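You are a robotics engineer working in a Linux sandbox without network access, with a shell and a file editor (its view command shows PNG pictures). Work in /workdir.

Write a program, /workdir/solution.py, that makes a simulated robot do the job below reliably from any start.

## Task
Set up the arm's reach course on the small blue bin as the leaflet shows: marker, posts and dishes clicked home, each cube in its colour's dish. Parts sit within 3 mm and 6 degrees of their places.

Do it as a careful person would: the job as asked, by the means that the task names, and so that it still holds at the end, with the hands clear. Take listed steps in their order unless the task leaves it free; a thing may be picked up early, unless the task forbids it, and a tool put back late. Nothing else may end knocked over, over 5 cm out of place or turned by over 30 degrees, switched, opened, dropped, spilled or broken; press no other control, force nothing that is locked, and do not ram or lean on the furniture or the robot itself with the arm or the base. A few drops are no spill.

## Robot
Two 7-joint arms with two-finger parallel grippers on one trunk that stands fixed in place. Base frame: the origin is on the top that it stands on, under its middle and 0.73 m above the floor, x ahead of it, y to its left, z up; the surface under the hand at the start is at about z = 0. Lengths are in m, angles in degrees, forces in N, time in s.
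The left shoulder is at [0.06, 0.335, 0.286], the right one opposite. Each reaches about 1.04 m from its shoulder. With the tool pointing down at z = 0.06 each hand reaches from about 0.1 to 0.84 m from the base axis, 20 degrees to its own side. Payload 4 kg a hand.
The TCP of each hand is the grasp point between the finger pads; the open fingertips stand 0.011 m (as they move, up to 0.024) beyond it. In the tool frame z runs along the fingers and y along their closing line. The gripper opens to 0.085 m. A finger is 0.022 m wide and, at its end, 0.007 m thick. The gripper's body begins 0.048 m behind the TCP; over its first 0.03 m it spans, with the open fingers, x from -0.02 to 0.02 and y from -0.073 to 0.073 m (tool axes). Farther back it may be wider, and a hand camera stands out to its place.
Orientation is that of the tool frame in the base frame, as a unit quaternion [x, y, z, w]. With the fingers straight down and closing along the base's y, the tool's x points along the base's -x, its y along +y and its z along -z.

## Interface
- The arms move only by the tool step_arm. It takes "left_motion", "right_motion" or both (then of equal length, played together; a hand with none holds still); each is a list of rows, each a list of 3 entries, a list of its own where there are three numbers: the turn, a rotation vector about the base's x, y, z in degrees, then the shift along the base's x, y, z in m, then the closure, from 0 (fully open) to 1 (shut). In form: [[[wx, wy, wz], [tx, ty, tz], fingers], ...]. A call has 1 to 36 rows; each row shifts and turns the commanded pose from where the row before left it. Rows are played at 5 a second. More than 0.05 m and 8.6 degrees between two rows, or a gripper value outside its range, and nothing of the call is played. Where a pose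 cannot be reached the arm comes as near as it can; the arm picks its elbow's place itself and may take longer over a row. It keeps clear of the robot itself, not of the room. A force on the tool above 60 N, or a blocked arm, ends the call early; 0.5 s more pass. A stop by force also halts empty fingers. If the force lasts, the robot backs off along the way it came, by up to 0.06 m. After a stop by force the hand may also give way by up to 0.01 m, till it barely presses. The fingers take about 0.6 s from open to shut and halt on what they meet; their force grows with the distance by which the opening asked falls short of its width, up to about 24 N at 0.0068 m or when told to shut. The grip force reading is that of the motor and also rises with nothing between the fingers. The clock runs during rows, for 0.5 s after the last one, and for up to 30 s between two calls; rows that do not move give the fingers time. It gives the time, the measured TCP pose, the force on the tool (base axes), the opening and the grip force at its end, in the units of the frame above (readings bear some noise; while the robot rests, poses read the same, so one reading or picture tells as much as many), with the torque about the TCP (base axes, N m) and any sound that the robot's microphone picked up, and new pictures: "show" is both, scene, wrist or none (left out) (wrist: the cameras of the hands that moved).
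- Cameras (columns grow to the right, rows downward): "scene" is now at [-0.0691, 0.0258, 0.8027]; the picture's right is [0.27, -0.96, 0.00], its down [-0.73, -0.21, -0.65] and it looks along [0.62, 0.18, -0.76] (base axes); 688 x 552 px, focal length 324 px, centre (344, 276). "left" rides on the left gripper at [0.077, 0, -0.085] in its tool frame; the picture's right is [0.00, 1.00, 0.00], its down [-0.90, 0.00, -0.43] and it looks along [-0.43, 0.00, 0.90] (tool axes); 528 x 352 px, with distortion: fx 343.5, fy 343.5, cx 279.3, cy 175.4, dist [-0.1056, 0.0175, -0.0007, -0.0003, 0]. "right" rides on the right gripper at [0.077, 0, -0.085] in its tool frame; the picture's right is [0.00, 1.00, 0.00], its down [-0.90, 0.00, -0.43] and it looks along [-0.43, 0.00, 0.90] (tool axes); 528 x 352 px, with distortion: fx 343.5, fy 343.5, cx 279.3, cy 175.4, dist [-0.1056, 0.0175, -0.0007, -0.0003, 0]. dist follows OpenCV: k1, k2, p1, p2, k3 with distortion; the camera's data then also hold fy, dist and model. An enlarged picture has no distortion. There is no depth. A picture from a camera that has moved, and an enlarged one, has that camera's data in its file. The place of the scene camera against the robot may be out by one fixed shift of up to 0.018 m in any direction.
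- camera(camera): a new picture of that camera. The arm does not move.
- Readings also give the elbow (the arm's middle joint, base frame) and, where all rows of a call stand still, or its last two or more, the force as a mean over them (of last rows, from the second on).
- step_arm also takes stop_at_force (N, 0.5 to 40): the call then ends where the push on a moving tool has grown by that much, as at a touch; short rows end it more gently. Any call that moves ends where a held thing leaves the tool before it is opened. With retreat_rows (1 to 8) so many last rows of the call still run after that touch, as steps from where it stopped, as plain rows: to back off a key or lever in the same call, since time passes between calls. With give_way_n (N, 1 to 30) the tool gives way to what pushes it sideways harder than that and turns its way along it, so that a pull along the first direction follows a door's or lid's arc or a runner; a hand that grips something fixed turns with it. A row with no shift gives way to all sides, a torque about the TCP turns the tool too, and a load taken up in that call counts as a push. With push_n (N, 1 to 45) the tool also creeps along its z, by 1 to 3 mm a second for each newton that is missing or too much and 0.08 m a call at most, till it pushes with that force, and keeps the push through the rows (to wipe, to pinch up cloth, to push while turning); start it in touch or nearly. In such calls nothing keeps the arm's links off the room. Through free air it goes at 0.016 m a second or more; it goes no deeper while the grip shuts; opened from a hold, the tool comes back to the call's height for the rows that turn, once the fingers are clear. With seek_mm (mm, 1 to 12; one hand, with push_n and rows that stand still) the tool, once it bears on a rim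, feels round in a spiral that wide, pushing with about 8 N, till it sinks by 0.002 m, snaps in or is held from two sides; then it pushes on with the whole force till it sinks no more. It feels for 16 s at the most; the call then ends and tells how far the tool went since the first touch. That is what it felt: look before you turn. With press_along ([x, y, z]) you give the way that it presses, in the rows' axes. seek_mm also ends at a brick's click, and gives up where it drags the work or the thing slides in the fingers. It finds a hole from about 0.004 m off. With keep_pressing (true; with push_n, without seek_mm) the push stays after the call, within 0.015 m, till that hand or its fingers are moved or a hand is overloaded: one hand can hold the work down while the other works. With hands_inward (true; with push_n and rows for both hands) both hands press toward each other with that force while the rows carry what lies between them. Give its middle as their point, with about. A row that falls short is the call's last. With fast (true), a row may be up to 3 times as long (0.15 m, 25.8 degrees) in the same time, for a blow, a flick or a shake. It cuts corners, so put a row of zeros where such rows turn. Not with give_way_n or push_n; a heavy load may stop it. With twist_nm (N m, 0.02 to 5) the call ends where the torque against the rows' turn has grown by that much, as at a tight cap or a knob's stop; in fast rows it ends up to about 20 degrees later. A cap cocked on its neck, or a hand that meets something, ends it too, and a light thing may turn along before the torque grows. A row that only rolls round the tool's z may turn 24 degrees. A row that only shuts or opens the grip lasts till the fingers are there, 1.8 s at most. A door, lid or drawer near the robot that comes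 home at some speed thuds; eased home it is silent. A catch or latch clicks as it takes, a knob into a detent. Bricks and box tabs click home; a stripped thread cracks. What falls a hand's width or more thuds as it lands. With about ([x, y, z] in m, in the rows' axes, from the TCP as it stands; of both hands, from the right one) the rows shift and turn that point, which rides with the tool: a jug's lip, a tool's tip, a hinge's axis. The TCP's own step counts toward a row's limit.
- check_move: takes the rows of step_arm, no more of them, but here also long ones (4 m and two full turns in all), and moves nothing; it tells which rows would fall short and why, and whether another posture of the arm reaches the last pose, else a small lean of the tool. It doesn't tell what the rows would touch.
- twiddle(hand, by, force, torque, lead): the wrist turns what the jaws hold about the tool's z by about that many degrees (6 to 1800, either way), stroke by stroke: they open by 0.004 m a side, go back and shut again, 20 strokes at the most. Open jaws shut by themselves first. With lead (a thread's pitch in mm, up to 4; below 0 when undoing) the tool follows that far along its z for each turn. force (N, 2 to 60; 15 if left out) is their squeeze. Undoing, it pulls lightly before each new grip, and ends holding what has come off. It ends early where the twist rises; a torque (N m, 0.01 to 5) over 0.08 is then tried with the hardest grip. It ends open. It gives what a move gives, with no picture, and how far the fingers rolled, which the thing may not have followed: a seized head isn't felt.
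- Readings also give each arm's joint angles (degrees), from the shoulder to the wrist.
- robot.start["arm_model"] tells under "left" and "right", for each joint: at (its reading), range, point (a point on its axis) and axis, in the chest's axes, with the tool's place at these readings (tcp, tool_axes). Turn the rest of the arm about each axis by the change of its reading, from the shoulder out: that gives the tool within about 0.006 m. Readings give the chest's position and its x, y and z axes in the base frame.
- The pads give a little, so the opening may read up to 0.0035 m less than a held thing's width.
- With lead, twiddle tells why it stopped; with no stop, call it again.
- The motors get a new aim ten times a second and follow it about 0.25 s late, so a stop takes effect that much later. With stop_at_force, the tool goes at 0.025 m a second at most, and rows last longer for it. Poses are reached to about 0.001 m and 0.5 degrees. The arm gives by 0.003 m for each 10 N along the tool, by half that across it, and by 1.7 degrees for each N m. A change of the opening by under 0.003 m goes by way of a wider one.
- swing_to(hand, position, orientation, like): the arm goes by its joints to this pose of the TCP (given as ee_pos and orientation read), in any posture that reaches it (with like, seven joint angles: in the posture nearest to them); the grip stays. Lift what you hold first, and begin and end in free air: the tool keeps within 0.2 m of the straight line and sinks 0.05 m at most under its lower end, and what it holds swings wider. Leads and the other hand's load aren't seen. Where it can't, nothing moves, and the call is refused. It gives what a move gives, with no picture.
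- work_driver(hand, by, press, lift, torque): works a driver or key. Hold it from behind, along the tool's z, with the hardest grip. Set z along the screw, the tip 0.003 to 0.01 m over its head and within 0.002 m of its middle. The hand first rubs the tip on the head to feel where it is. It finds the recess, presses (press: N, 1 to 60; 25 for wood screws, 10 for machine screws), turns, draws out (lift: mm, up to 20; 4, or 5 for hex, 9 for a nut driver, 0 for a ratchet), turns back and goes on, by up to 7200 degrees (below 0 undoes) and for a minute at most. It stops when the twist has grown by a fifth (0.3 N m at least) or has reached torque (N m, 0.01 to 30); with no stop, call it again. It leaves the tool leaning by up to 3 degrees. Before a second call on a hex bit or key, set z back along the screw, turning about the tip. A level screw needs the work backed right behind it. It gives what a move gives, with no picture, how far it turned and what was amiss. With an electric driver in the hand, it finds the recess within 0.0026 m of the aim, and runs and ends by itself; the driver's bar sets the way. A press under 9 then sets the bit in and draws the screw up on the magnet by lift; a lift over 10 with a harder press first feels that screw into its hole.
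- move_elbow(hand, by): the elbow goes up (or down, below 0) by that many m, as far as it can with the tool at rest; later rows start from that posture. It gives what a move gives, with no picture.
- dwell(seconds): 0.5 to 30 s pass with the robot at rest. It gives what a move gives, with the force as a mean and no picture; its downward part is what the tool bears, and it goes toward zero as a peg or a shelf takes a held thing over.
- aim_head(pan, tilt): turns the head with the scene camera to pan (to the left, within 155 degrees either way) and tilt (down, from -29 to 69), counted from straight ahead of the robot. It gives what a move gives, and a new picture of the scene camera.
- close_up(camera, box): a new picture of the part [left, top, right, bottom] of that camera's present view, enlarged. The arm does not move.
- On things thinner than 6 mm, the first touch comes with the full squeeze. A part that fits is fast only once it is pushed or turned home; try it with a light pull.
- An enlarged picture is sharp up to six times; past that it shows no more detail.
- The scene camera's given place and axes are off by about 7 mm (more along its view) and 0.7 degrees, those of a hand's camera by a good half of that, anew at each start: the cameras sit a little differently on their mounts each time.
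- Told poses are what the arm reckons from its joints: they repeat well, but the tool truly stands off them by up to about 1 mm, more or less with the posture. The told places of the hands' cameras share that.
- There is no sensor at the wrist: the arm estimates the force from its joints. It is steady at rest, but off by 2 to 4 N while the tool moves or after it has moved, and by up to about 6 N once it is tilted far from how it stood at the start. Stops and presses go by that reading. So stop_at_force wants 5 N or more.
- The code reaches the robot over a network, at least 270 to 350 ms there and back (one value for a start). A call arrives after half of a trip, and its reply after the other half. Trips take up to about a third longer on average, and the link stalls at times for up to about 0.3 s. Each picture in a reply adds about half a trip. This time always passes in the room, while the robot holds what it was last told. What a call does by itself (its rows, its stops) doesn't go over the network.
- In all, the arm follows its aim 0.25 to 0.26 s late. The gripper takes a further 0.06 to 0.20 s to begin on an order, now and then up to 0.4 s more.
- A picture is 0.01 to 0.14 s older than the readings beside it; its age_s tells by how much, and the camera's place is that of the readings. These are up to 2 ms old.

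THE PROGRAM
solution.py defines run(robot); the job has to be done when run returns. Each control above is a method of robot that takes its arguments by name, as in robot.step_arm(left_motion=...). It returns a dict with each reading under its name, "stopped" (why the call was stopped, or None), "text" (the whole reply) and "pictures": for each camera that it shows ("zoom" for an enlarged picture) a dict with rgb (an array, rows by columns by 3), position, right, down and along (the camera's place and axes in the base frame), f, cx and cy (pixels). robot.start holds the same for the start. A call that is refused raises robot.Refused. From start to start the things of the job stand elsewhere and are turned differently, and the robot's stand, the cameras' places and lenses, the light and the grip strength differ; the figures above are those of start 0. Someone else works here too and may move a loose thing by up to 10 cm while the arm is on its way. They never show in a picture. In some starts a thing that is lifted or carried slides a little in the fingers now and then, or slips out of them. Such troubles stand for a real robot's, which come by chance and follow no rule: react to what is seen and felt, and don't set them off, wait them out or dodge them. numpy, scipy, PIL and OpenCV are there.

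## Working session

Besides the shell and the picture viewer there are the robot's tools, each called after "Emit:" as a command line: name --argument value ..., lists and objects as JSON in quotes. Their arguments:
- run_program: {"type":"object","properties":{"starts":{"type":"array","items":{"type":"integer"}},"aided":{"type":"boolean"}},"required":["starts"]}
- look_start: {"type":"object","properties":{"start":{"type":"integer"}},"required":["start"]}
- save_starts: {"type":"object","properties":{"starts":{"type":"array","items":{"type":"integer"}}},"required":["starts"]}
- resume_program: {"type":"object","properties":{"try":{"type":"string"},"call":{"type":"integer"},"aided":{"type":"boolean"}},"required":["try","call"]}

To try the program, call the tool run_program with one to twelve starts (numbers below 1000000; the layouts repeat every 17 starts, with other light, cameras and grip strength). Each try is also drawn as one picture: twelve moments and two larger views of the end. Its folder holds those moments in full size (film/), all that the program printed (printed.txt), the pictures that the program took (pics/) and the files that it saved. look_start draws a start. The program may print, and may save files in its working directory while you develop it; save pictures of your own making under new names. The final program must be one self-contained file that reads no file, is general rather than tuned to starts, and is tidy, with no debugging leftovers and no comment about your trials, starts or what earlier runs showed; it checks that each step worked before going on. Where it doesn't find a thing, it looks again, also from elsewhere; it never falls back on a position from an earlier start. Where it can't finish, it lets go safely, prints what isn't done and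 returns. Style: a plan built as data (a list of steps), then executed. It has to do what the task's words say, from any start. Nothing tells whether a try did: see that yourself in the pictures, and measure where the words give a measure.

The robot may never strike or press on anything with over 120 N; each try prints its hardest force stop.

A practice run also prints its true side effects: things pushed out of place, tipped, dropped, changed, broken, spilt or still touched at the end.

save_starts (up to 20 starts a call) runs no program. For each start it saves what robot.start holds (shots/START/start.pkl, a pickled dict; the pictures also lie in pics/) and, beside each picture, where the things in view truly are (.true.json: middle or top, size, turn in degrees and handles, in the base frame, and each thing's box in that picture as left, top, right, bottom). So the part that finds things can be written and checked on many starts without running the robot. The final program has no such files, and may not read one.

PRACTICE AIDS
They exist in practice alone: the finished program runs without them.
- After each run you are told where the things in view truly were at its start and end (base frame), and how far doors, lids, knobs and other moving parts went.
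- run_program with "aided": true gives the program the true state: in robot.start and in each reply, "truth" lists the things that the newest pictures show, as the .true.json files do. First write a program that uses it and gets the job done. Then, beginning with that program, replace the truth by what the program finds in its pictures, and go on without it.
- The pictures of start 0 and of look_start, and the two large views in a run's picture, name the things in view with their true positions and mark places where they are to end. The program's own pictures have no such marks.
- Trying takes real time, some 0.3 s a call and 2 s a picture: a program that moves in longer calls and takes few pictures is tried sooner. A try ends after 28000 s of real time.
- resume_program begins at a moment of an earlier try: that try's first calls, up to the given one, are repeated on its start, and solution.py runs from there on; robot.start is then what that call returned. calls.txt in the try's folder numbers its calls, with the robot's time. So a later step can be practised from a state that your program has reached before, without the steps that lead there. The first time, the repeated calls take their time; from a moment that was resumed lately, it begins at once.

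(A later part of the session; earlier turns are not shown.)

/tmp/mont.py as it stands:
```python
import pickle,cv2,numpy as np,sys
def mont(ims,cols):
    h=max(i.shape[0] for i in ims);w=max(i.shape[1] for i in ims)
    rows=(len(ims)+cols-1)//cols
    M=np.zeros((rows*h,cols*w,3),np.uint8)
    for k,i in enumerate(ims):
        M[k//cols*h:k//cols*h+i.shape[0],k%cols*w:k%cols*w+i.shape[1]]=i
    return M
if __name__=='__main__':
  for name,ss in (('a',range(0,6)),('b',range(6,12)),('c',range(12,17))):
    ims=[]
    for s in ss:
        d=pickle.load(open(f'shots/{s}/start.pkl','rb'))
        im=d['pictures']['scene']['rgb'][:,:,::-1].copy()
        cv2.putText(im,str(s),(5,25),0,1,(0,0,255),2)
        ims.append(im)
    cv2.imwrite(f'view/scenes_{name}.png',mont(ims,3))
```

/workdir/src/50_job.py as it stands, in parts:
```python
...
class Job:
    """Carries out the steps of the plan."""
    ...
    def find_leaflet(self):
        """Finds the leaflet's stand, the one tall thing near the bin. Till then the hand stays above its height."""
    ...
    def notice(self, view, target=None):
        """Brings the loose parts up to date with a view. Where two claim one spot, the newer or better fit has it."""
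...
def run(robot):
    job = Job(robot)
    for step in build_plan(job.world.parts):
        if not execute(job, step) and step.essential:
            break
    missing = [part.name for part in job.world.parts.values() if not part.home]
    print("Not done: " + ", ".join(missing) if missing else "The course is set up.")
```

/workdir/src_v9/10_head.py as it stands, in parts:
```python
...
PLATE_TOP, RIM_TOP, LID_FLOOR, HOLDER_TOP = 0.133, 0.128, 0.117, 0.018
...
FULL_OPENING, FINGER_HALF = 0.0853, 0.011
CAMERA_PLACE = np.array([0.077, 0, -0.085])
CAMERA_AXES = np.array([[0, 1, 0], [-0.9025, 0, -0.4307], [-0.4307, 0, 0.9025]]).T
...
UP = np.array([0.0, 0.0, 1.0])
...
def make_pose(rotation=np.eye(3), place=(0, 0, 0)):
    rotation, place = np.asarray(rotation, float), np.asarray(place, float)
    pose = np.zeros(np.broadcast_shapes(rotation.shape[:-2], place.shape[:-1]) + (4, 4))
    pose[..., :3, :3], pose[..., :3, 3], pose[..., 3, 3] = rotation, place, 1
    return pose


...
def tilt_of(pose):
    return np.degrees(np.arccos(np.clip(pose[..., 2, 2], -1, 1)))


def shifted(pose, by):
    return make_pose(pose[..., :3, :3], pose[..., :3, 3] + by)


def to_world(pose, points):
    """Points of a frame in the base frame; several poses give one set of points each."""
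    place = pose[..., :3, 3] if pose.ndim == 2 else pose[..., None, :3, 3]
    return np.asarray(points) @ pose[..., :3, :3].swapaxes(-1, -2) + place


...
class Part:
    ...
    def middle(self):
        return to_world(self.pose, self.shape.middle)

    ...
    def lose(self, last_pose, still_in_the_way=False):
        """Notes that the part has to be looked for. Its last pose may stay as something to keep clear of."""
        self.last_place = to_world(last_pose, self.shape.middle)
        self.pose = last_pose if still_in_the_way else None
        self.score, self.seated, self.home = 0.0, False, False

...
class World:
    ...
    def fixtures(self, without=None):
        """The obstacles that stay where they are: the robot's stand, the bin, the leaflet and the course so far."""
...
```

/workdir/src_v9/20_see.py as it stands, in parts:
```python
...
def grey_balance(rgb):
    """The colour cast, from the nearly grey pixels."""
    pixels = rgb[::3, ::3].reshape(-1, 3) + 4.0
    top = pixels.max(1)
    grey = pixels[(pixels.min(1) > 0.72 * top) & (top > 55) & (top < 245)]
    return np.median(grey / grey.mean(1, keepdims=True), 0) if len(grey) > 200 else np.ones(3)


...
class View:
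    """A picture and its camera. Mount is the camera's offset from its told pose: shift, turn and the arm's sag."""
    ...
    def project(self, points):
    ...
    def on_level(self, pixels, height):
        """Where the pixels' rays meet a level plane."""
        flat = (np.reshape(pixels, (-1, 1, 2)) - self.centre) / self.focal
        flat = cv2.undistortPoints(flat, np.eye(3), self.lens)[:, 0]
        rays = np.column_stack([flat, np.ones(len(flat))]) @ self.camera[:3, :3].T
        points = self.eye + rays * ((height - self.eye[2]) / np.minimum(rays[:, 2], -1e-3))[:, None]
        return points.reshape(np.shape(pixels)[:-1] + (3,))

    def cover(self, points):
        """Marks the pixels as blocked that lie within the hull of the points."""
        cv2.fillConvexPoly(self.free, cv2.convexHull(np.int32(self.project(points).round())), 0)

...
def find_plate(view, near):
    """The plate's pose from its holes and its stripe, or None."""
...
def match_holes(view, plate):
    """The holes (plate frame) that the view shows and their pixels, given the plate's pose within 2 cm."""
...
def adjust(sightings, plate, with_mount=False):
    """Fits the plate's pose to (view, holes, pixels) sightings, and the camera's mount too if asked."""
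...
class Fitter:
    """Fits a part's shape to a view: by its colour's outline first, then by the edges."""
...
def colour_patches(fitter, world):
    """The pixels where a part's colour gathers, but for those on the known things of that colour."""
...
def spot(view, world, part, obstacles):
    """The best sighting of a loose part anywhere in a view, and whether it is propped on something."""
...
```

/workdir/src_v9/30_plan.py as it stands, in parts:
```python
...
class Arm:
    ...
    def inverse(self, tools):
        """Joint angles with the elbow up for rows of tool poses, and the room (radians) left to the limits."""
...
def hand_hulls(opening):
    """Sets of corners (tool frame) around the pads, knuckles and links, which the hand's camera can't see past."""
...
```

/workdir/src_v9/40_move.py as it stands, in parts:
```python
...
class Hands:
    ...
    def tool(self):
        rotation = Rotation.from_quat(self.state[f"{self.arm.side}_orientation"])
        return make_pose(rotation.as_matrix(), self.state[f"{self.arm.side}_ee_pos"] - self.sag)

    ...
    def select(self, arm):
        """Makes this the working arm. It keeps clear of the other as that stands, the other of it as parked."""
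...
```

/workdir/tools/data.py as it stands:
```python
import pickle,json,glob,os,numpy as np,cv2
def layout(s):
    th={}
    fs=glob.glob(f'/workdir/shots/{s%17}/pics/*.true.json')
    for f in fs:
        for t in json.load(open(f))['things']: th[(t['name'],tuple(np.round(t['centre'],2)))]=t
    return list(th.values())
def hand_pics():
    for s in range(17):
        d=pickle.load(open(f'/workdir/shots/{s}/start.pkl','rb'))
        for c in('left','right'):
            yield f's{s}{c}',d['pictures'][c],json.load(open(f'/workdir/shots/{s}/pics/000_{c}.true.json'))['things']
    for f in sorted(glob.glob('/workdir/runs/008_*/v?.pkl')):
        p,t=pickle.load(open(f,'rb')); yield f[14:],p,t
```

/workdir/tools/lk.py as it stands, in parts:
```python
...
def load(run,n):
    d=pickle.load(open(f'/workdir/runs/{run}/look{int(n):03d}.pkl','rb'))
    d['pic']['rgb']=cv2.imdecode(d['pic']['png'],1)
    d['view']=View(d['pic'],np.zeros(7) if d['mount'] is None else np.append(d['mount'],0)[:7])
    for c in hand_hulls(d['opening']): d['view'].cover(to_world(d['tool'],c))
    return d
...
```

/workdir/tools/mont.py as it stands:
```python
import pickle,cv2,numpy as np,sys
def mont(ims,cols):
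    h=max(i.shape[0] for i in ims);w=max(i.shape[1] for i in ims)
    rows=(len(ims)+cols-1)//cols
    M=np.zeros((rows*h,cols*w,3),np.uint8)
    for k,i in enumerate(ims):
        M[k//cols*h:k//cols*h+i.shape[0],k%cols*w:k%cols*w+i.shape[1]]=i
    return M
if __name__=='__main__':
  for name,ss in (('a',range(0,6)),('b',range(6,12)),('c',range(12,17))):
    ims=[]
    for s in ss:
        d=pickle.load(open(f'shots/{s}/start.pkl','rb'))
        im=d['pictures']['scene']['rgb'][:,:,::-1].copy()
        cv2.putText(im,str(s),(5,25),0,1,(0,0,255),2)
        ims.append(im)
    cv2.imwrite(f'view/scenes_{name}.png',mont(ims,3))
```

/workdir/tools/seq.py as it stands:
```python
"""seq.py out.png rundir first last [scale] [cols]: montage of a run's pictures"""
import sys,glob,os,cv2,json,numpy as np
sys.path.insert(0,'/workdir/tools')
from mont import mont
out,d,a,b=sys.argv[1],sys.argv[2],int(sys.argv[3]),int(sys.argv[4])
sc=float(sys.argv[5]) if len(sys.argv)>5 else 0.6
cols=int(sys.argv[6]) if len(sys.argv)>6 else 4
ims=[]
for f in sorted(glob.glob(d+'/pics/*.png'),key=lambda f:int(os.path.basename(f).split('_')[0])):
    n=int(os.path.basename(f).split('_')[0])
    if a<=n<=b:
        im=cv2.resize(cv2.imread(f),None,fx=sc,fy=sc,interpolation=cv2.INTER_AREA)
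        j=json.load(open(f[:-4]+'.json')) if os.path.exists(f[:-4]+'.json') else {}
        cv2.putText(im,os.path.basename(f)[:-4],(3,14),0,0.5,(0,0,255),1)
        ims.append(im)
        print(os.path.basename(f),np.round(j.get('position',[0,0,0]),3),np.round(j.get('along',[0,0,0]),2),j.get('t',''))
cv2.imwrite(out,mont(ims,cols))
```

View /workdir/view/a.png

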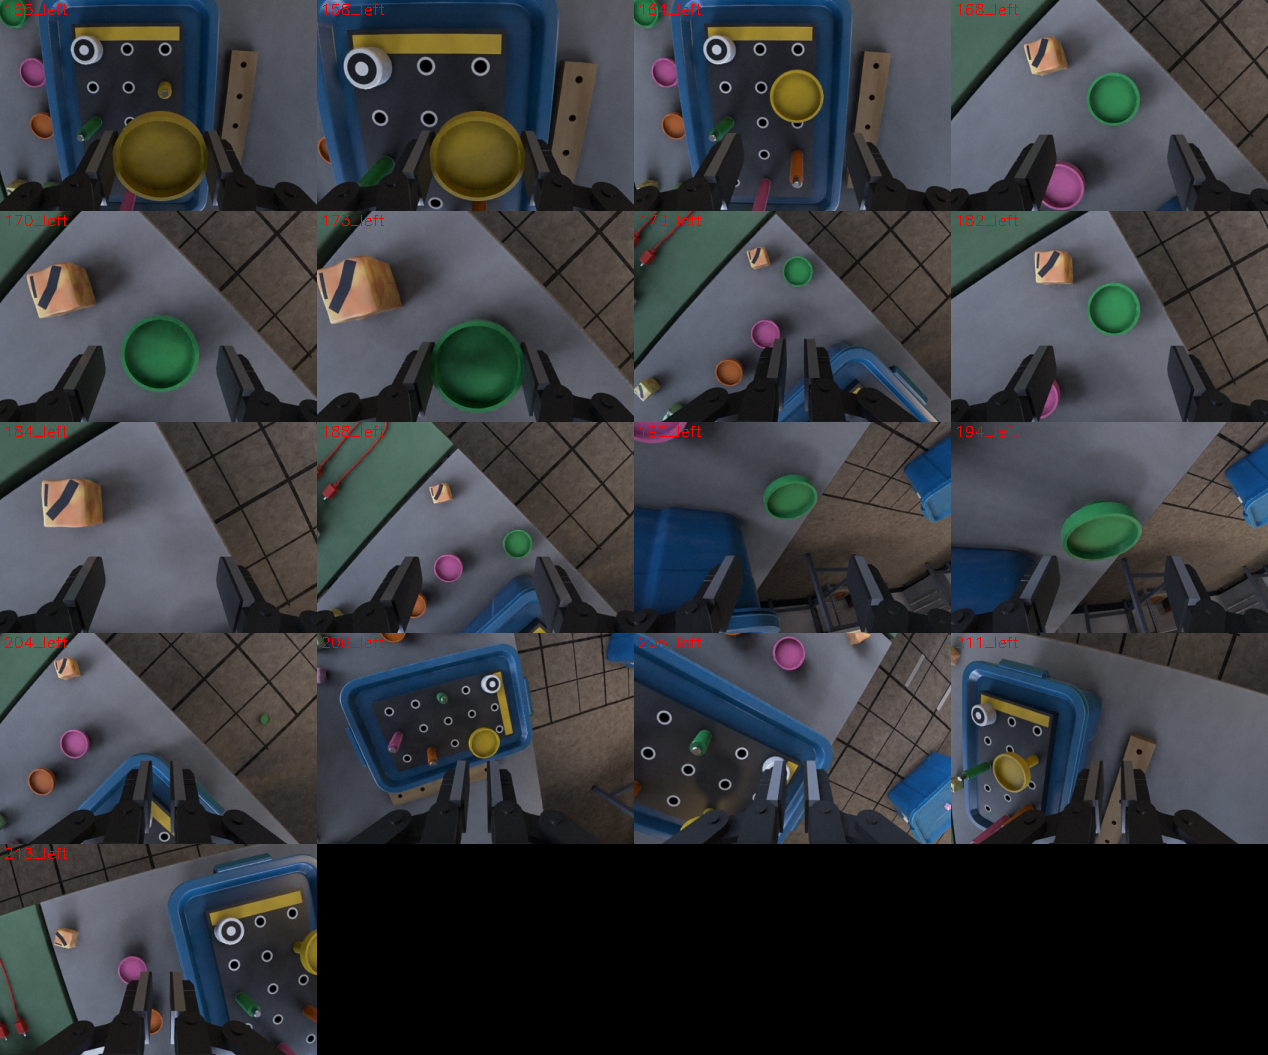

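View /workdir/runs/022_start235/film.png

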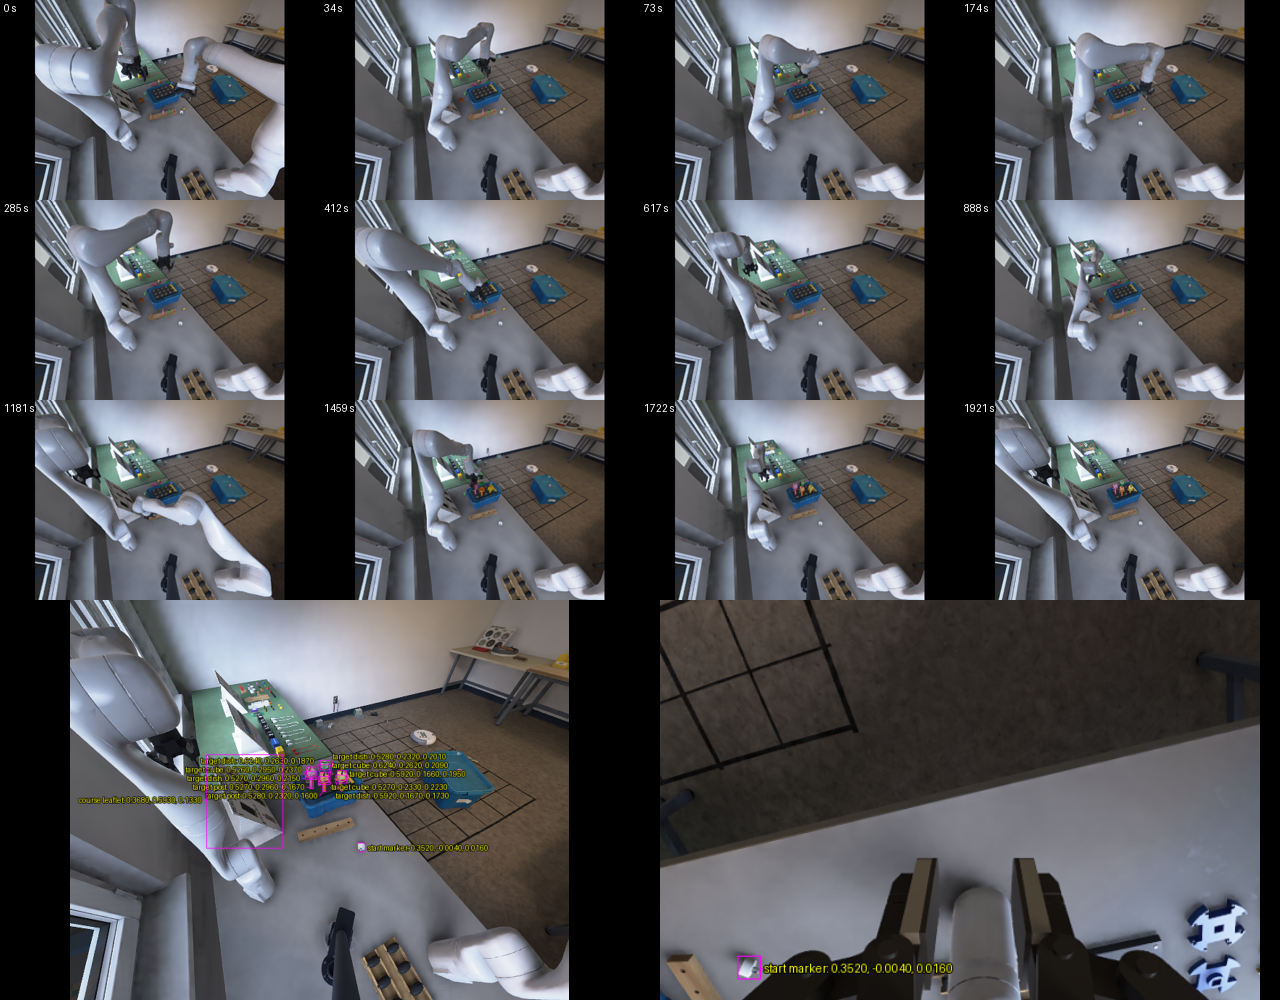

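```bash
cd /workdir; python3 tools/seq.py view/a.png runs/022_start235 20 85 0.6 4; sed -n '18,75p' runs/022_start235/calls.txt | tr '\n' ';'
```

```text
026_left.png [0.598 0.364 0.312] [ 0.1  -0.63 -0.77] 
029_left.png [0.474 0.111 0.376] [ 0.45  0.3  -0.84] 
031_left.png [0.36  0.164 0.375] [ 0.13 -0.3  -0.94] 
034_left.png [0.657 0.294 0.374] [ 0.14  0.13 -0.98] 
037_left.png [0.707 0.08  0.374] [ 0.25 -0.1  -0.96] 
040_left.png [0.484 0.461 0.375] [-0.18 -0.34 -0.92] 
044_left.png [ 0.586 -0.053  0.195] [-0.57  0.31 -0.76] 
047_left.png [ 0.574 -0.022  0.129] [-0.57  0.31 -0.76] 
061_left.png [0.538 0.007 0.128] [-0.91 -0.05 -0.42] 
064_left.png [0.518 0.039 0.375] [-0.42 -0.   -0.91] 
066_left.png [ 0.169 -0.15   0.375] [ 0.18  0.33 -0.93] 
069_left.png [ 0.485 -0.217  0.393] [-0.06  0.11 -0.99] 
071_left.png [0.57  0.208 0.526] [-0.12 -0.   -0.99] 
075_left.png [0.028 0.166 0.375] [ 0.42 -0.   -0.91] 
078_left.png [ 0.294 -0.152  0.394] [ 0.06  0.1  -0.99] 
082_left.png [ 0.581 -0.216  0.216] [-0.34  0.4  -0.85] 
084_left.png [0.518 0.038 0.375] [-0.42 -0.   -0.91] 
18 61.7 s swing_to;19 62.2 s camera;20 66.0 s swing_to;21 66.5 s camera;22 73.0 s swing_to;23 73.4 s camera;24 91.2 s swing_to;25 91.6 s camera;26 101.0 s swing_to;27 101.4 s camera;28 127.2 s step_arm;29 130.7 s swing_to;30 131.1 s camera;31 137.6 s step_arm;32 138.0 s camera;33 143.5 s step_arm;34 145.0 s step_arm;35 147.4 s step_arm;36 149.6 s swing_to;37 154.2 s step_arm;38 157.7 s step_arm;39 159.0 s step_arm;40 161.5 s step_arm;41 163.9 s step_arm;42 166.6 s swing_to;43 167.0 s camera;44 173.7 s swing_to;45 174.1 s camera;46 182.1 s swing_to;47 182.5 s camera;48 191.8 s swing_to;49 192.2 s camera;50 200.0 s swing_to;51 200.5 s camera;52 218.7 s swing_to;53 222.9 s swing_to;54 223.3 s camera;55 235.0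 s swing_to;56 235.4 s camera;57 242.5 s step_arm;58 247.8 s swing_to;59 248.2 s camera;60 255.3 s swing_to;61 255.7 s camera;62 265.7 s swing_to;63 266.1 s camera;64 275.9 s swing_to;65 276.3 s camera;66 285.2 s swing_to;67 285.6 s camera;68 304.1 s swing_to;69 308.4 s swing_to;70 308.8 s camera;71 321.2 s swing_to;72 321.6 s camera;73 326.6 s step_arm;74 330.7 s swing_to;75 333.4 s swing_to;
```

View /workdir/view/a.png

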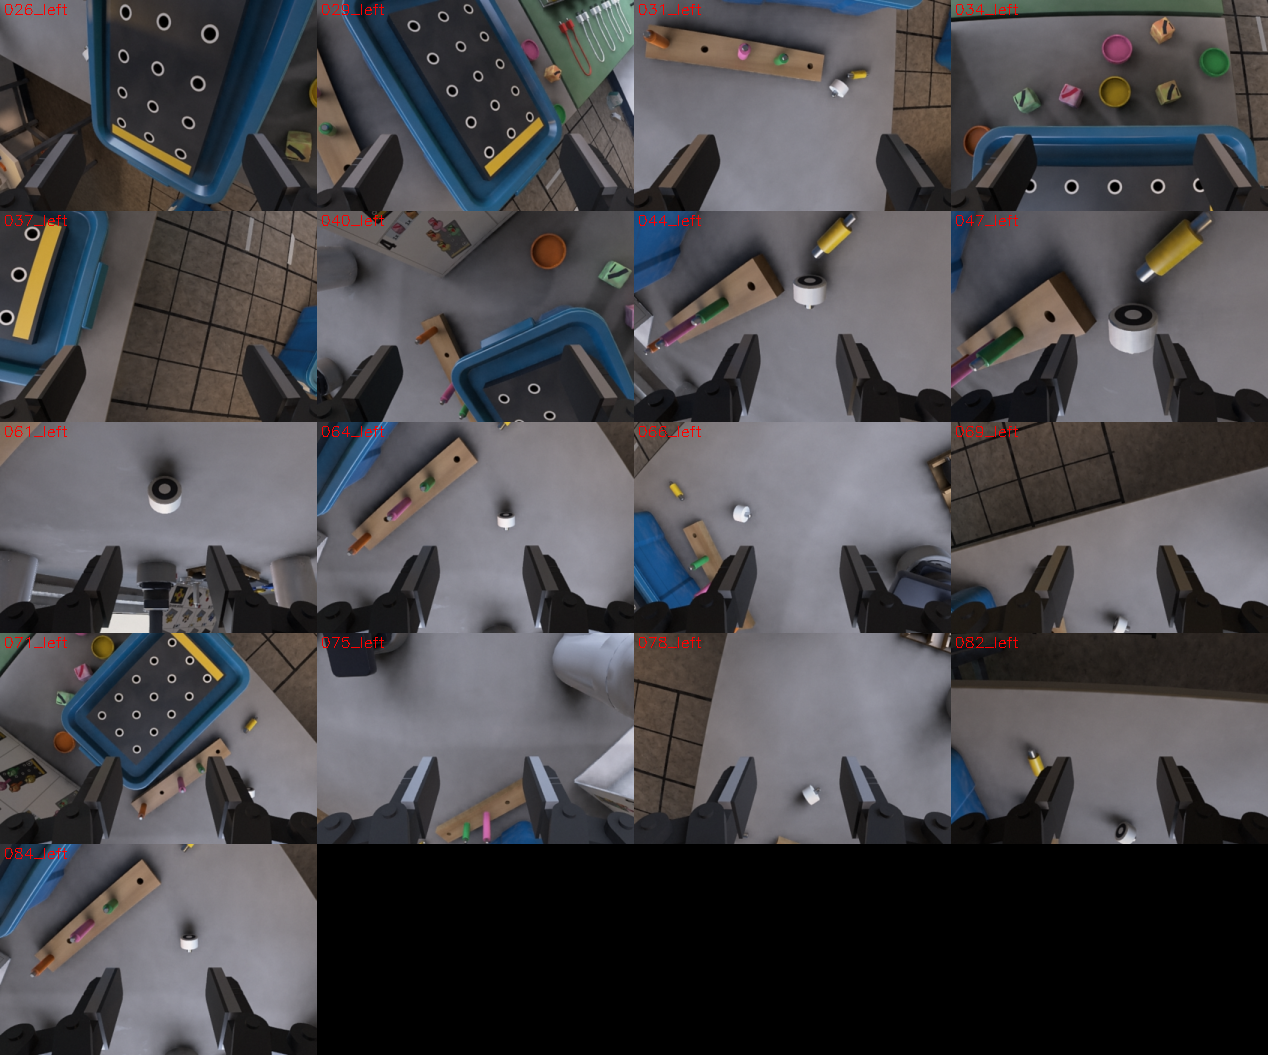

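```bash
cd /workdir; cat tools/lib.py tools/lk.py | head -80; cat src/90_dev.py; cat tools/build.py
```

```text
import sys,time,glob; sys.path.insert(0,'/workdir/tools')
from data import *
SRC=''.join(open(f).read()+'\n' for f in sorted(glob.glob('/workdir/src/[1-5]*.py')))
open('/tmp/src_all.py','w').write(SRC)
exec(compile(SRC,'/tmp/src_all.py','exec'))
def truth_of(T,part):
    k=part.kind
    c=[t for t in T if t['name'].endswith(k)]
    if k=='post': c=[t for t in c if abs(t['size'][2]-part.shape.height)<0.002]
    return c
"""show look pickles: lk.py out cols zoom run n n n ..."""
import sys; sys.path.insert(0,'/workdir/tools')
from lib import *
from mont import mont
def load(run,n):
    d=pickle.load(open(f'/workdir/runs/{run}/look{int(n):03d}.pkl','rb'))
    d['pic']['rgb']=cv2.imdecode(d['pic']['png'],1)
    d['view']=View(d['pic'],np.zeros(7) if d['mount'] is None else np.append(d['mount'],0)[:7])
    for c in hand_hulls(d['opening']): d['view'].cover(to_world(d['tool'],c))
    return d
if __name__=='__main__':
    out,cols,zoom,run=sys.argv[1],int(sys.argv[2]),float(sys.argv[3]),sys.argv[4]
    ims=[]
    for n in sys.argv[5:]:
        if '_' in n: run=n; continue
        d=load(run,n); im=d['pic']['rgb'][...,::-1].copy()
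        if zoom>1:
            h,w=im.shape[:2]; cw,ch=int(w/zoom),int(h/zoom); x0=279-cw//2; y0=min(h-ch,max(0,235-ch//2))
            im=cv2.resize(im[y0:y0+ch,x0:x0+cw],(w,h),interpolation=cv2.INTER_CUBIC)
        cv2.putText(im,f'{run[-7:]} {n}',(3,14),0,0.5,(0,0,255),1); ims.append(im)
    cv2.imwrite(out,mont(ims,cols))
class _R: Refused=KeyError
def restore(run,n):
    d=load(run,n); s=int(run.split('start')[1])%17
    r=_R(); r.start=pickle.load(open(f'/workdir/shots/{s}/start.pkl','rb'))
    J=Job(r); W=J.world; H=J.hands; W.stay_high=False; W.plate=d['plate']; W.leaflet=d['leaflet']
    for q in (W.holder,*W.parts.values()):
        q.pose,q.score,q.home=d['parts'][q.name]; q.seated=q.home or q.name in d.get('seated',())
        q.propped=q.name in d.get('propped',()); q.last_place=d.get('strayed',{}).get(q.name)
        if q.pose is not None and q.score>SURE: W.table_spots.append(q.middle)
    for a in H.arms: H.state={**H.state,a.side+'_joint angles':np.degrees(a.inverse((d['tool'] if a.side==d['side'] else a.parking)[None])[0][0])}
    a=[a for a in H.arms if a.side==d['side']][0]; a.mount=np.zeros(7) if d['mount'] is None else np.append(d['mount'],0)[:7]; a.calibrated=True
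    H.state.update({a.side+'_ee_pos':d['tool'][:3,3]+a.mount[6]*UP,a.side+'_orientation':Rotation.from_matrix(d['tool'][:3,:3]).as_quat(),a.side+'_grip_width':d['opening']})
    H.select(a)
    if d['held']: H.held,H.grip=W.parts[d['held']],d['grip']
    return J,d


# ================================================================ DEV HOOKS
import pickle as _pk, time as _time, copy as _copy, traceback as _tb
_LOG = open("log.txt", "w", buffering=1)
_J = {}
def _log(*a):
    print("%6.1f" % _J["job"].hands.state["t"] if "job" in _J else "", *a, file=_LOG)
def _mm(v): return np.round(np.asarray(v) * 1000, 1).tolist()
def _truth(part, pose):
    if pose is None: return "nopose"
    T = _J["job"].hands.state.get("truth") or []
    c = [t for t in T if t["name"].endswith(part.kind)]
    m = to_world(pose, [0, 0, part.shape.height / 2])
    if not c: return "at%s tilt%.1f" % (np.round(m, 3).tolist(), tilt_of(pose))
    t = min(c, key=lambda t: np.linalg.norm(m - t["centre"]))
    y = " dyaw%.0f" % ((np.degrees(yaw_of(pose)) - t["yaw"] + 45) % 90 - 45) if part.kind == "cube" else ""
    return "at%s err%s tilt%.1f/%s%s" % (np.round(m, 3).tolist(), _mm(m - t["centre"]), tilt_of(pose), t["tilt"], y)
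def _wrap(cls, name):
    def deco(f):
        old = getattr(cls, name)
        setattr(cls, name, lambda self, *a, **k: f(old, self, *a, **k))
    return deco
@_wrap(Job, "__init__")
def _(old, self, robot):
    old(self, robot); _J["job"] = self; _J["n"] = 0; _J["calls"] = 0
@_wrap(Hands, "call")
def _(old, self, control, **k):
    _J["calls"] += 1
    try:
        r = old(self, control, **k)
    except self.robot.Refused as e:
        _log("   REFUSED", control, str(e)[:200]); raise
    if "pictures" in r and r["pictures"]: _J["pic"] = r["pictures"]
    s = self.arm.side
    if (r.get("stopped") and k.get("stop_at_force") not in (FEEL, CLICK, STIFF)) or r.get("heard") not in (None, "snap"):
        went = [l.split(":")[1].strip() for l in r["text"].split("\n") if "went since" in l]
        _log("   #%d" % _J["calls"], control, {a: b for a, b in k.items() if a in ("push_n", "stop_at_force")}, str(r.get("stopped"))[:90], "heard", r.get("heard"), went, "F", r.get(s + "_force"), "w", r.get(s + "_grip_width"))
    elif "short" in r.get("text", ""):
        _log("   #%d" % _J["calls"], control, [l for l in r["text"].split("\n") if "short" in l])
    return r
@_wrap(Hands, "swing")
def _(old, self, pose, joints):
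    old(self, pose, joints)
    d = np.degrees(np.abs(self.joints() - joints).max())
    if d > 12: _log("   swing posture differs", np.degrees(joints).round(), np.degrees(self.joints()).round())
@_wrap(Hands, "look")
def _(old, self):
    v = old(self); _J["n"] += 1
    p = dict(_J["pic"][self.arm.side]); p["png"] = cv2.imencode(".png", p.pop("rgb"))[1]
    w = self.world
    _pk.dump(dict(pic=p, truth=self.state.get("truth"), mount=self.arm.mount, tool=self.tool, opening=self.opening, held=self.held and self.held.name, grip=self.grip,
                  plate=w.plate, leaflet=w.leaflet, seated=[q.name for q in w.parts.values() if q.seated], propped=[q.name for q in w.parts.values() if q.propped], strayed={q.name: q.last_place for q in w.parts.values()}, parts={q.name: (q.pose, q.score, q.home) for q in (w.holder, *w.parts.values())}, call=_J["calls"], side=self.arm.side), open("look%03d.pkl" % _J["n"], "wb"))
    _log("  look%03d #%d" % (_J["n"], _J["calls"]))
    return v
@_wrap(Hands, "set_opening")
def _(old, self, o):
    old(self, o)
    if o == 0: _log("   closed", self.opening, self.state[self.arm.side + "_grasp_force"], self.state[self.arm.side + "_force"])
@_wrap(Job, "calibrate")
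def _(old, self):
    old(self); m = self.hands.arm.mount
    _log("calibrated", self.hands.arm.side, _mm(m[:3]), np.degrees(m[3:6]).round(2), "sag", _mm(m[6]), "plate", self.world.plate[:3, 3].round(4), np.degrees(yaw_of(self.world.plate)).round(2))
@_wrap(Job, "find_leaflet")
def _(old, self):
    old(self); L = self.world.leaflet
    _log("leaflet", None if L is None else (L[:2, 3].round(3), np.degrees(yaw_of(L)).round()))
@_wrap(Job, "find_parts")
def _(old, self):
    old(self)
    _log("parts", [(p.name, round(float(p.score), 2), None if p.pose is None else p.middle.round(2).tolist() + [round(float(tilt_of(p.pose)))]) for p in (self.world.holder, *self.world.parts.values())])
@_wrap(Job, "choose_move")
def _(old, self, part):
    m = old(self, part)
    _log(" move", part.name, m.arm.side, "lean%.0f cost%.1f spare%d" % (np.degrees(np.arctan2(m.grip[0, 2], -m.grip[2, 2])), m.cost, (m.jaws.open - part.width) * 1000), "" if m.place is None else "SIDE %s tilt %.0f->%.0f%s" % (m.place[:3, 3].round(2), tilt_of(part.pose), tilt_of(m.place @ m.grip), " propped" * part.propped), "cpu%.0f" % _time.process_time())
    return m
@_wrap(Job, "aim")
def _(old, self, part, move, limit):
    before = part.middle; m = old(self, part, move, limit)
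    _log("   aim", "ok" if m else "REPLAN", "s%.2f" % part.score, _truth(part, part.pose), "moved", None if part.pose is None else _mm(part.middle - before))
    return m
def _inhand(self, part):
    h = self.hands; T = [t for t in (h.state.get("truth") or []) if t["name"].endswith(part.kind)]
    if not T: return ""
    pose = h.tool @ h.grip; m = to_world(pose, [0, 0, part.shape.height / 2]); t = min(T, key=lambda t: np.linalg.norm(m - t["centre"]))
    return "true-est(part axes)%s tilt%.1f/%s" % (_mm((t["centre"] - m) @ pose[:3, :3]), tilt_of(pose), t["tilt"])
@_wrap(Job, "note_grip")
def _(old, self, part):
    g = self.hands.grip.copy(); _J["fits"] = []; old(self, part)
    _log("   noted", _J["fits"], _mm(to_local(g, self.hands.grip[:3, 3])), _inhand(self, part))
@_wrap(Job, "aim_anew")
def _(old, self, part, place):
    g = self.hands.grip.copy(); _J["fits"] = []; p = old(self, part, place)
    _log("   ANEW", _J["fits"], _mm(to_local(g, self.hands.grip[:3, 3])), _mm((p - place)[:3, 3]), _inhand(self, part)); return p
@_wrap(Job, "grip_higher")
def _(old, self, part):
    _log("   REGRIP", _inhand(self, part)); old(self, part)
@_wrap(Job, "slide")
def _(old, self, part):
    _J["fits"] = []; s = old(self, part)
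    _log("   slide", _J["fits"], "slid%.1f" % (1000 * s), _inhand(self, part))
    return s
@_wrap(Fitter, "fit")
def _(old, self, *a, **k):
    s = old(self, *a, **k); _J.setdefault("fits", []).append(round(float(s.score), 2)); return s
@_wrap(Job, "check_plate")
def _(old, self, view):
    b = self.world.plate; ok = old(self, view); p = self.world.plate
    _log("   plate", ok, len(match_holes(view, p)[0]), _mm(p[:3, 3] - b[:3, 3]), "%.2f" % np.degrees(yaw_of(p) - yaw_of(b)), "z%.4f" % p[2, 3])
    return ok
@_wrap(Hands, "push")
def _(old, self, target, force, **k):
    part = self.held; before = self.tool; old(self, target, force, **k)
    if part is not None and self.tool[2, 3] > 0.12:
        _log("   pushed", force, "SNAP" if part.seated else "-", "before", _mm((before - target)[:2, 3]), "vs landing", _mm((self.tool @ self.grip)[:3, 3] - self.world.landing(part)[:3, 3]), "" if self.state["stopped"] else "nostop")
@_wrap(Job, "measure")
def _(old, self, part, view, *c, **k):
    _J["fits"] = []; ok = old(self, part, view, *c, **k)
    _log("   base" if c else "   sits", part.name, ok, _J["fits"], np.round(np.array(self.world.offset(part)) * [1000, 1], 1).tolist() if part.pose is not None else None, _truth(part, part.pose))
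    return ok
@_wrap(Job, "recover")
def _(old, self):
    try: old(self)
    except Exception as e: _log("!! RECOVER", e if isinstance(e, Setback) else _tb.format_exc()); raise
@_wrap(Part, "lose")
def _(old, self, *a, **k):
    _log("   LOST", self.name, "score%.2f" % self.score); old(self, *a, **k)
_execute = execute
def execute(job, step):
    if step.arguments and step.arguments[0].home: return True
    if _J.get("stop"): return True
    _log("==", step.title, "#%d" % _J["calls"], "cpu%.0f" % _time.process_time())
    def action(job, *a):
        try: return step.action(job, *a)
        except (Setback, job.hands.robot.Refused) as e:
            _log("!! SETBACK", e); _J["setbacks"] = _J.get("setbacks", 0) + 1
            if _J["setbacks"] >= MAX_SETBACKS: _J["stop"] = True
            raise
        except Exception:
            _log("Error", _tb.format_exc()); _J["stop"] = True
            raise
    try:
        ok = _execute(job, step._replace(action=action))
    except Exception:
        _log(_tb.format_exc()); raise
    if step.title == STOP_AFTER: _J["stop"] = True
    return ok
import sys,glob
src='\n'.join(open(f).read() for f in sorted(glob.glob('/workdir/src/[1-5]*.py')))
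if len(sys.argv)>1:
    src+=open('/workdir/src/90_dev.py').read()+'MAX_SETBACKS=%s\nSTOP_AFTER=%r\n'%(sys.argv[1],sys.argv[2] if len(sys.argv)>2 else None)
    if len(sys.argv)>3: src+=open(sys.argv[3]).read()
compile(src,'solution.py','exec'); open('/workdir/solution.py','w').write(src); print(len(src.split('\n')),'lines')
```

```bash
cd /workdir; cat > tools/rp.py <<'EOF'
"""offline replay of a clean run's pictures"""
import sys,os,json; sys.path.insert(0,'/workdir/tools')
from lib import *
from mont import mont
class _R: Refused=KeyError
def pics(run):
    out={}
    for f in glob.glob(f'/workdir/runs/{run}/pics/*.png'):
        b=os.path.basename(f)[:-4]; n,cam=b.split('_')
        if cam in('left','right') and int(n)>0: out[int(n)]=(f,cam)
    return dict(sorted(out.items()))
def pic(f):
    j=json.load(open(f[:-4]+'.json')); j['rgb']=cv2.imread(f)[...,::-1].copy(); return j
def tool_of(p):
    told=make_pose(np.stack([p[k] for k in ('right','down','along')],1),p['position'])
    T=told@np.linalg.inv(make_pose(CAMERA_AXES,CAMERA_PLACE)); T[:3,:3]=Rotation.from_matrix(T[:3,:3]).as_matrix(); return T
class Run:
    def __init__(s,run,plate_xy,cal=6):
        s.run=run; s.P=pics(run); lay=int(run.split('start')[1])%17
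        r=_R(); r.start=pickle.load(open(f'/workdir/shots/{lay}/start.pkl','rb'))
        s.J=Job(r); s.W=s.J.world; s.H=s.J.hands; s.W.stay_high=False
        first=list(s.P.items())[:cal+3]; s.side=first[0][1][1]
        s.casts={c:np.median([grey_balance(pic(f)['rgb']) for n,(f,cc) in list(s.P.items()) if cc==c][:15] or [np.ones(3)],0) for c in('left','right')}
        sight=[]; plate=None; s.mount=np.zeros(7)
        for n,(f,c) in first:
            v=s.view(n)
            if plate is None or len(sight)<1:
                q=find_plate(v,np.array([*plate_xy,PLATE_TOP]))
                if q is None or np.linalg.norm(v.eye-q[:3,3])>0.4: continue
                plate=q
            h,px=match_holes(v,plate)
            if len(h)>=6: sight.append((v,h,px))
            if len(sight)==4: break
        s.W.plate,s.mount,mis=adjust(sight,plate,with_mount=True); s.last_cal=n
        a=[a for a in s.H.arms if a.side==s.side][0]; a.mount=s.mount; a.calibrated=True
        for b in s.H.arms: s.H.state={**s.H.state,b.side+'_joint angles':np.degrees(b.parked[0])}
        s.H.select(a)
        for n,(f,c) in first[:3]:
            L,sc=find_leaflet(s.view(n))
            if sc>1.2: s.W.leaflet=L; break
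    def view(s,n,opening=FULL_OPENING):
        f,c=s.P[n]; p=pic(f); m=s.mount if c==s.side else np.zeros(7); v=View(p,m,s.casts[c]); v.tool=shifted(tool_of(p),-m[6]*UP)
        for k in hand_hulls(opening): v.cover(to_world(v.tool,k))
        return v
    def at(s,n,opening=FULL_OPENING):
        v=s.view(n,opening); a=s.H.arm
        s.H.state={**s.H.state,a.side+'_joint angles':np.degrees(a.inverse(v.tool[None])[0][0]),a.side+'_ee_pos':v.tool[:3,3]+a.mount[6]*UP,a.side+'_orientation':Rotation.from_matrix(v.tool[:3,:3]).as_quat(),a.side+'_grip_width':opening}
        return v
def show(p): return None if p.pose is None else (p.name,round(float(p.score),2),p.middle.round(3).tolist(),round(float(tilt_of(p.pose))))
EOF
cat > /tmp/t1.py <<'EOF'
import sys; sys.path.insert(0,'/workdir/tools')
from rp import *
R=Run('022_start235',(0.592,0.228)); W=R.W; J=R.J
print(R.last_cal,R.mount,W.plate[:3,3])
for n in (31,34,37,40): J.notice(R.at(n))
print([show(p) for p in (W.holder,*W.parts.values())])
m=W.parts['start marker']
for n in (44,47):
    J.notice(R.at(n,0.048),m); print(n,show(m))
m.lose(make_pose(place=(0.352,-0.004,0)))
ims=[]
for n in (61,64,66,69,78,82,84):
    v=R.at(n,0.048); t=time.time()
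    f=Fitter(v,m,v.on_level(v.size/2,0.03),W.fixtures())
    px=colour_patches(f,W); true=v.project(np.array([0.352,-0.004,0.016]))
    seen,pr=spot(v,W,m,W.fixtures())
    print(n,'true px',true.round(),'patches',np.array(px)[:6].tolist(),'seen',None if seen.pose is None else (to_world(seen.pose,m.shape.middle).round(3),round(tilt_of(seen.pose))),np.round(seen[1:],2),pr,round(time.time()-t,1))
    ims+=[np.uint8(np.clip(v.rgb[...,::-1],0,255)),cv2.cvtColor(np.uint8(f.like*255),cv2.COLOR_GRAY2BGR)]
cv2.imwrite('view/a.png',cv2.resize(mont(ims,4),None,fx=0.65,fy=0.65,interpolation=cv2.INTER_AREA))
EOF
OMP_NUM_THREADS=1 python3 /tmp/t1.py
```

```text
29 [ 0.00236511  0.00523494  0.01268555 -0.00708379  0.0014896   0.00412419
  0.00093607] [0.59108093 0.22923226 0.133     ]
[('post holder', 0.88, [0.413, 0.15, 0.009], 0), ('start marker', 0.74, [0.48, 0.011, 0.016], 90), ('yellow post', 0.78, [0.531, -0.004, 0.008], 90), ('green post', 0.93, [0.432, 0.126, 0.039], 0), ('orange post', 0.89, [0.326, 0.266, 0.046], 0), ('pink post', 0.97, [0.396, 0.173, 0.053], 0), ('yellow dish', 0.91, [0.716, 0.355, 0.02], 0), ('green dish', 0.78, [0.881, 0.267, 0.02], 0), ('orange dish', 1.0, [0.491, 0.46, 0.02], 0), ('pink dish', 0.87, [0.774, 0.408, 0.02], 0), ('yellow cube', 0.93, [0.779, 0.29, 0.016], 0), ('green cube', 0.96, [0.598, 0.453, 0.016], 0), ('orange cube', 0.89, [0.862, 0.376, 0.016], 0), ('pink cube', 0.91, [0.658, 0.404, 0.016], 0)]
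44 ('start marker', 0.74, [0.48, 0.011, 0.016], 90)
47 ('start marker', 0.74, [0.48, 0.011, 0.016], 90)
61 true px [274. 126.] patches [[214, 351], [327, 321], [459, 260], [53, 269], [275, 142], [78, 199]] seen (array([ 0.344, -0.009,  0.018]), 47) [0.35 1.   1.  ] False 3.5
64 true px [315. 167.] patches [[354, 351], [315, 167], [0, 211], [0, 309]] seen (array([ 0.358, -0.003,  0.016]), 90) [0.57 1.   1.  ] False 4.9
66 true px [183. 154.] patches [[179, 152], [526, 232], [0, 308], [396, 218], [0, 38]] seen (array([ 0.358, -0.004,  0.016]), 90) [0.67 1.   1.  ] False 5.5
69 true px [286. 341.] patches [[0, 228], [283, 350], [526, 79], [156, 176]] seen (array([0.354, 0.002, 0.016]), 103) [0.65 1.   1.  ] True 4.8
78 true px [299. 267.] patches [[296, 272], [504, 0], [110, 238], [194, 319]] seen (array([ 0.358, -0.004,  0.016]), 90) [0.64 1.   1.  ] False 5.4
82 true px [295. 337.] patches [[0, 0], [295, 349], [97, 244], [488, 275]] seen (array([0.34 , 0.009, 0.019]), 118) [0.56 1.   1.  ] True 4.1
84 true px [315. 167.] patches [[354, 351], [315, 167], [0, 211], [0, 309]] seen (array([ 0.359, -0.004,  0.016]), 90) [0.56 1.   1.  ] False 5.2
```

View /workdir/view/a.png

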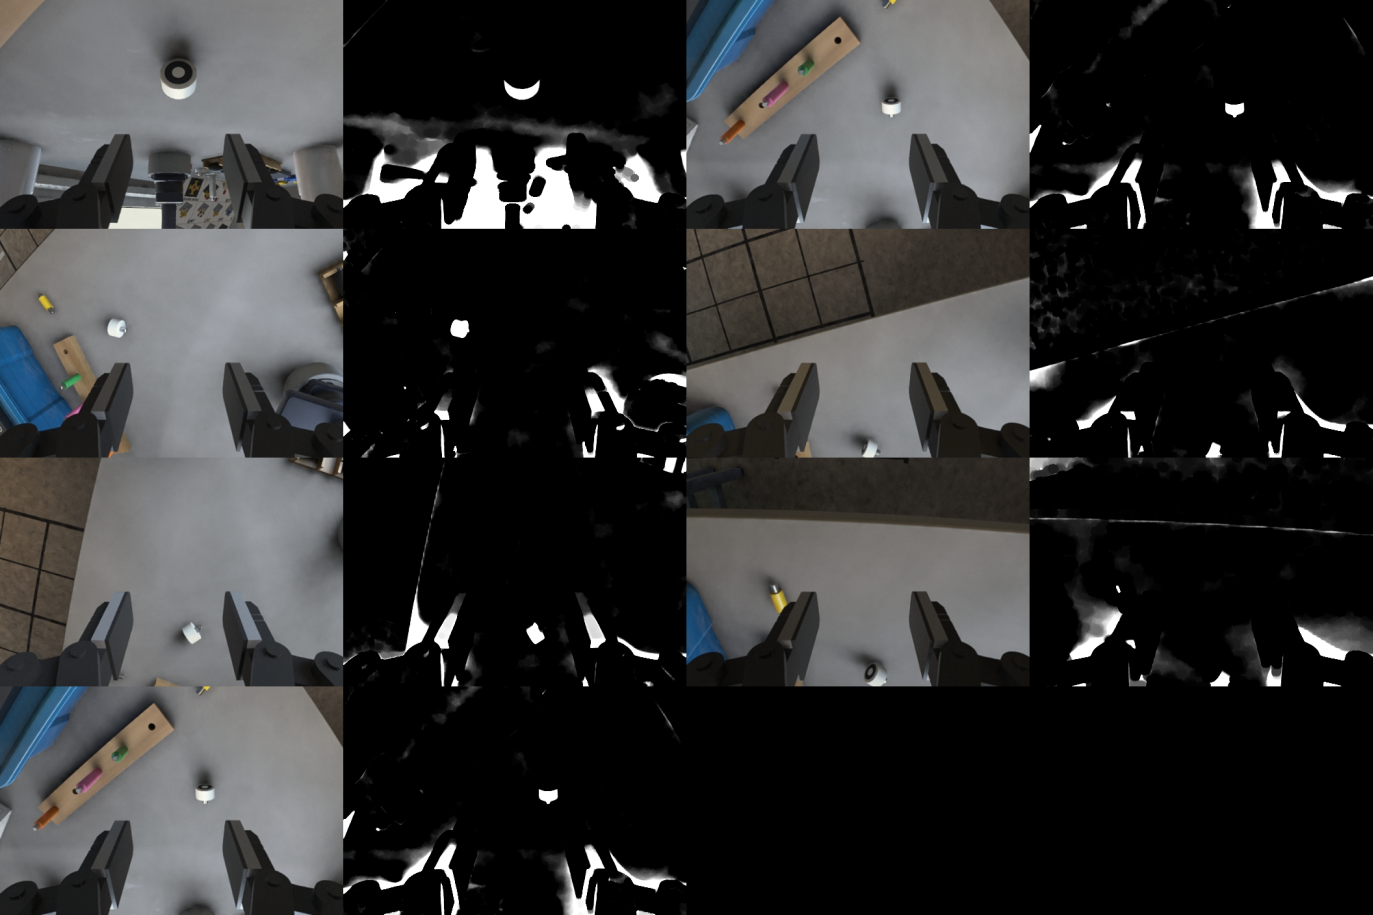

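```bash
cd /workdir; python3 tools/seq.py view/a.png runs/022_start235 85 190 0.4 6 | wc -l; sed -n '75,160p' runs/022_start235/calls.txt | tr '\n' ';' | sed 's/ s / /g; s/swing_to/sw/g; s/step_arm/st/g; s/camera/cam/g'; echo; python3 tools/seq.py view/a.png runs/022_start235 85 190 0.4 6 | awk '{printf "%s ; ", $0}'
```

```text
32
75 333.4 sw;76 333.8 cam;77 338.2 sw;78 340.8 sw;79 341.2 cam;80 354.2 sw;81 354.5 cam;82 364.4 sw;83 364.8 cam;84 373.5 sw;85 373.9 cam;86 388.4 sw;87 388.8 cam;88 393.8 sw;89 394.2 cam;90 411.8 sw;91 412.2 cam;92 422.4 sw;93 422.8 cam;94 435.6 sw;95 436.0 cam;96 448.6 sw;97 449.0 cam;98 469.0 st;99 473.1 sw;100 473.5 cam;101 486.0 st;102 488.5 st;103 490.6 sw;104 490.9 cam;105 501.6 sw;106 501.9 cam;107 522.5 st;108 525.8 sw;109 526.2 cam;110 543.2 st;111 544.9 sw;112 545.3 cam;113 562.1 st;114 563.9 sw;115 564.4 cam;116 572.1 st;117 572.4 cam;118 577.8 st;119 579.5 st;120 580.8 st;121 583.2 st;122 586.0 sw;123 586.5 cam;124 599.9 sw;125 600.2 cam;126 617.3 st;127 621.5 sw;128 625.7 sw;129 626.1 cam;130 634.8 st;131 635.2 cam;132 640.3 st;133 650.6 st;134 655.0 sw;135 655.4 cam;136 673.4 st;137 676.6 sw;138 677.0 cam;139 691.8 st;140 693.8 sw;141 694.2 cam;142 703.8 st;143 704.2 cam;144 712.0 st;145 713.8 st;146 715.2 st;147 717.8 st;148 720.8 sw;149 721.2 cam;150 736.7 sw;151 740.6 sw;152 741.0 cam;153 753.3 sw;154 756.0 sw;155 756.5 cam;156 767.0 sw;157 771.0 sw;158 771.4 cam;159 788.7 sw;160 789.0 cam;
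087_left.png [ 0.169 -0.15   0.375] [ 0.18  0.33 -0.93]  ; 089_left.png [ 0.485 -0.216  0.393] [-0.06  0.1  -0.99]  ; 092_left.png [0.571 0.207 0.526] [-0.12  0.   -0.99]  ; 096_left.png [0.028 0.166 0.374] [ 0.42  0.   -0.91]  ; 099_left.png [ 0.294 -0.152  0.394] [ 0.06  0.1  -0.99]  ; 103_left.png [0.406 0.377 0.232] [-0.21 -0.26 -0.94]  ; 107_left.png [0.4   0.155 0.374] [ 0.   -0.19 -0.98]  ; 109_left.png [ 0.358 -0.248  0.375] [ 0.    0.42 -0.91]  ; 112_left.png [0.517 0.165 0.393] [-0.36  0.11 -0.93]  ; 114_left.png [0.55  0.145 0.51 ] [-0.06  0.1  -0.99]  ; 117_left.png [ 0.379 -0.238  0.393] [ 0.06  0.11 -0.99]  ; 119_left.png [0.273 0.25  0.393] [ 0.    0.13 -0.99]  ; 122_left.png [0.401 0.156 0.375] [-0.06 -0.21 -0.98]  ; 124_left.png [ 0.463 -0.27   0.374] [-0.06  0.41 -0.91]  ; 127_left.png [0.316 0.166 0.393] [ 0.    0.12 -0.99]  ; 129_left.png [0.454 0.208 0.507] [ 0.2   0.06 -0.98]  ; 133_left.png [0.655 0.628 0.225] [-0.35  0.24 -0.91]  ; 137_left.png [0.614 0.674 0.393] [-0.1   0.06 -0.99]  ; 140_left.png [0.741 0.472 0.374] [-0.06  0.41 -0.91]  ; 143_left.png [0.701 0.64  0.205] [-0.58  0.28 -0.77]  ; 147_left.png [0.695 0.697 0.216] [-0.54 -0.   -0.84]  ; 150_left.png [0.695 0.682 0.216] [-0.53  0.09 -0.84]  ; 153_left.png [0.684 0.679 0.143] [-0.51  0.12 -0.85]  ; 159_left.png [0.614 0.674 0.393] [-0.11  0.06 -0.99]  ; 161_left.png [0.53  0.76  0.393] [-0.06 -0.11 -0.99]  ; 166_left.png [0.557 0.661 0.24 ] [ 0.24  0.17 -0.96]  ; 168_left.png [0.528 0.659 0.157] [ 0.36  0.29 -0.89]  ; 173_left.png [0.588 0.737 0.235] [ 0.03 -0.31 -0.95]  ; 176_left.png [0.554 0.679 0.238] [ 0.26  0.07 -0.96]  ; 180_left.png [0.572 0.694 0.239] [ 0.15 -0.03 -0.99]  ; 182_left.png [0.554 0.706 0.167] [ 0.14 -0.03 -0.99]  ; 188_left.png [0.613 0.674 0.393] [ 0.07 -0.11 -0.99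]  ; 
```

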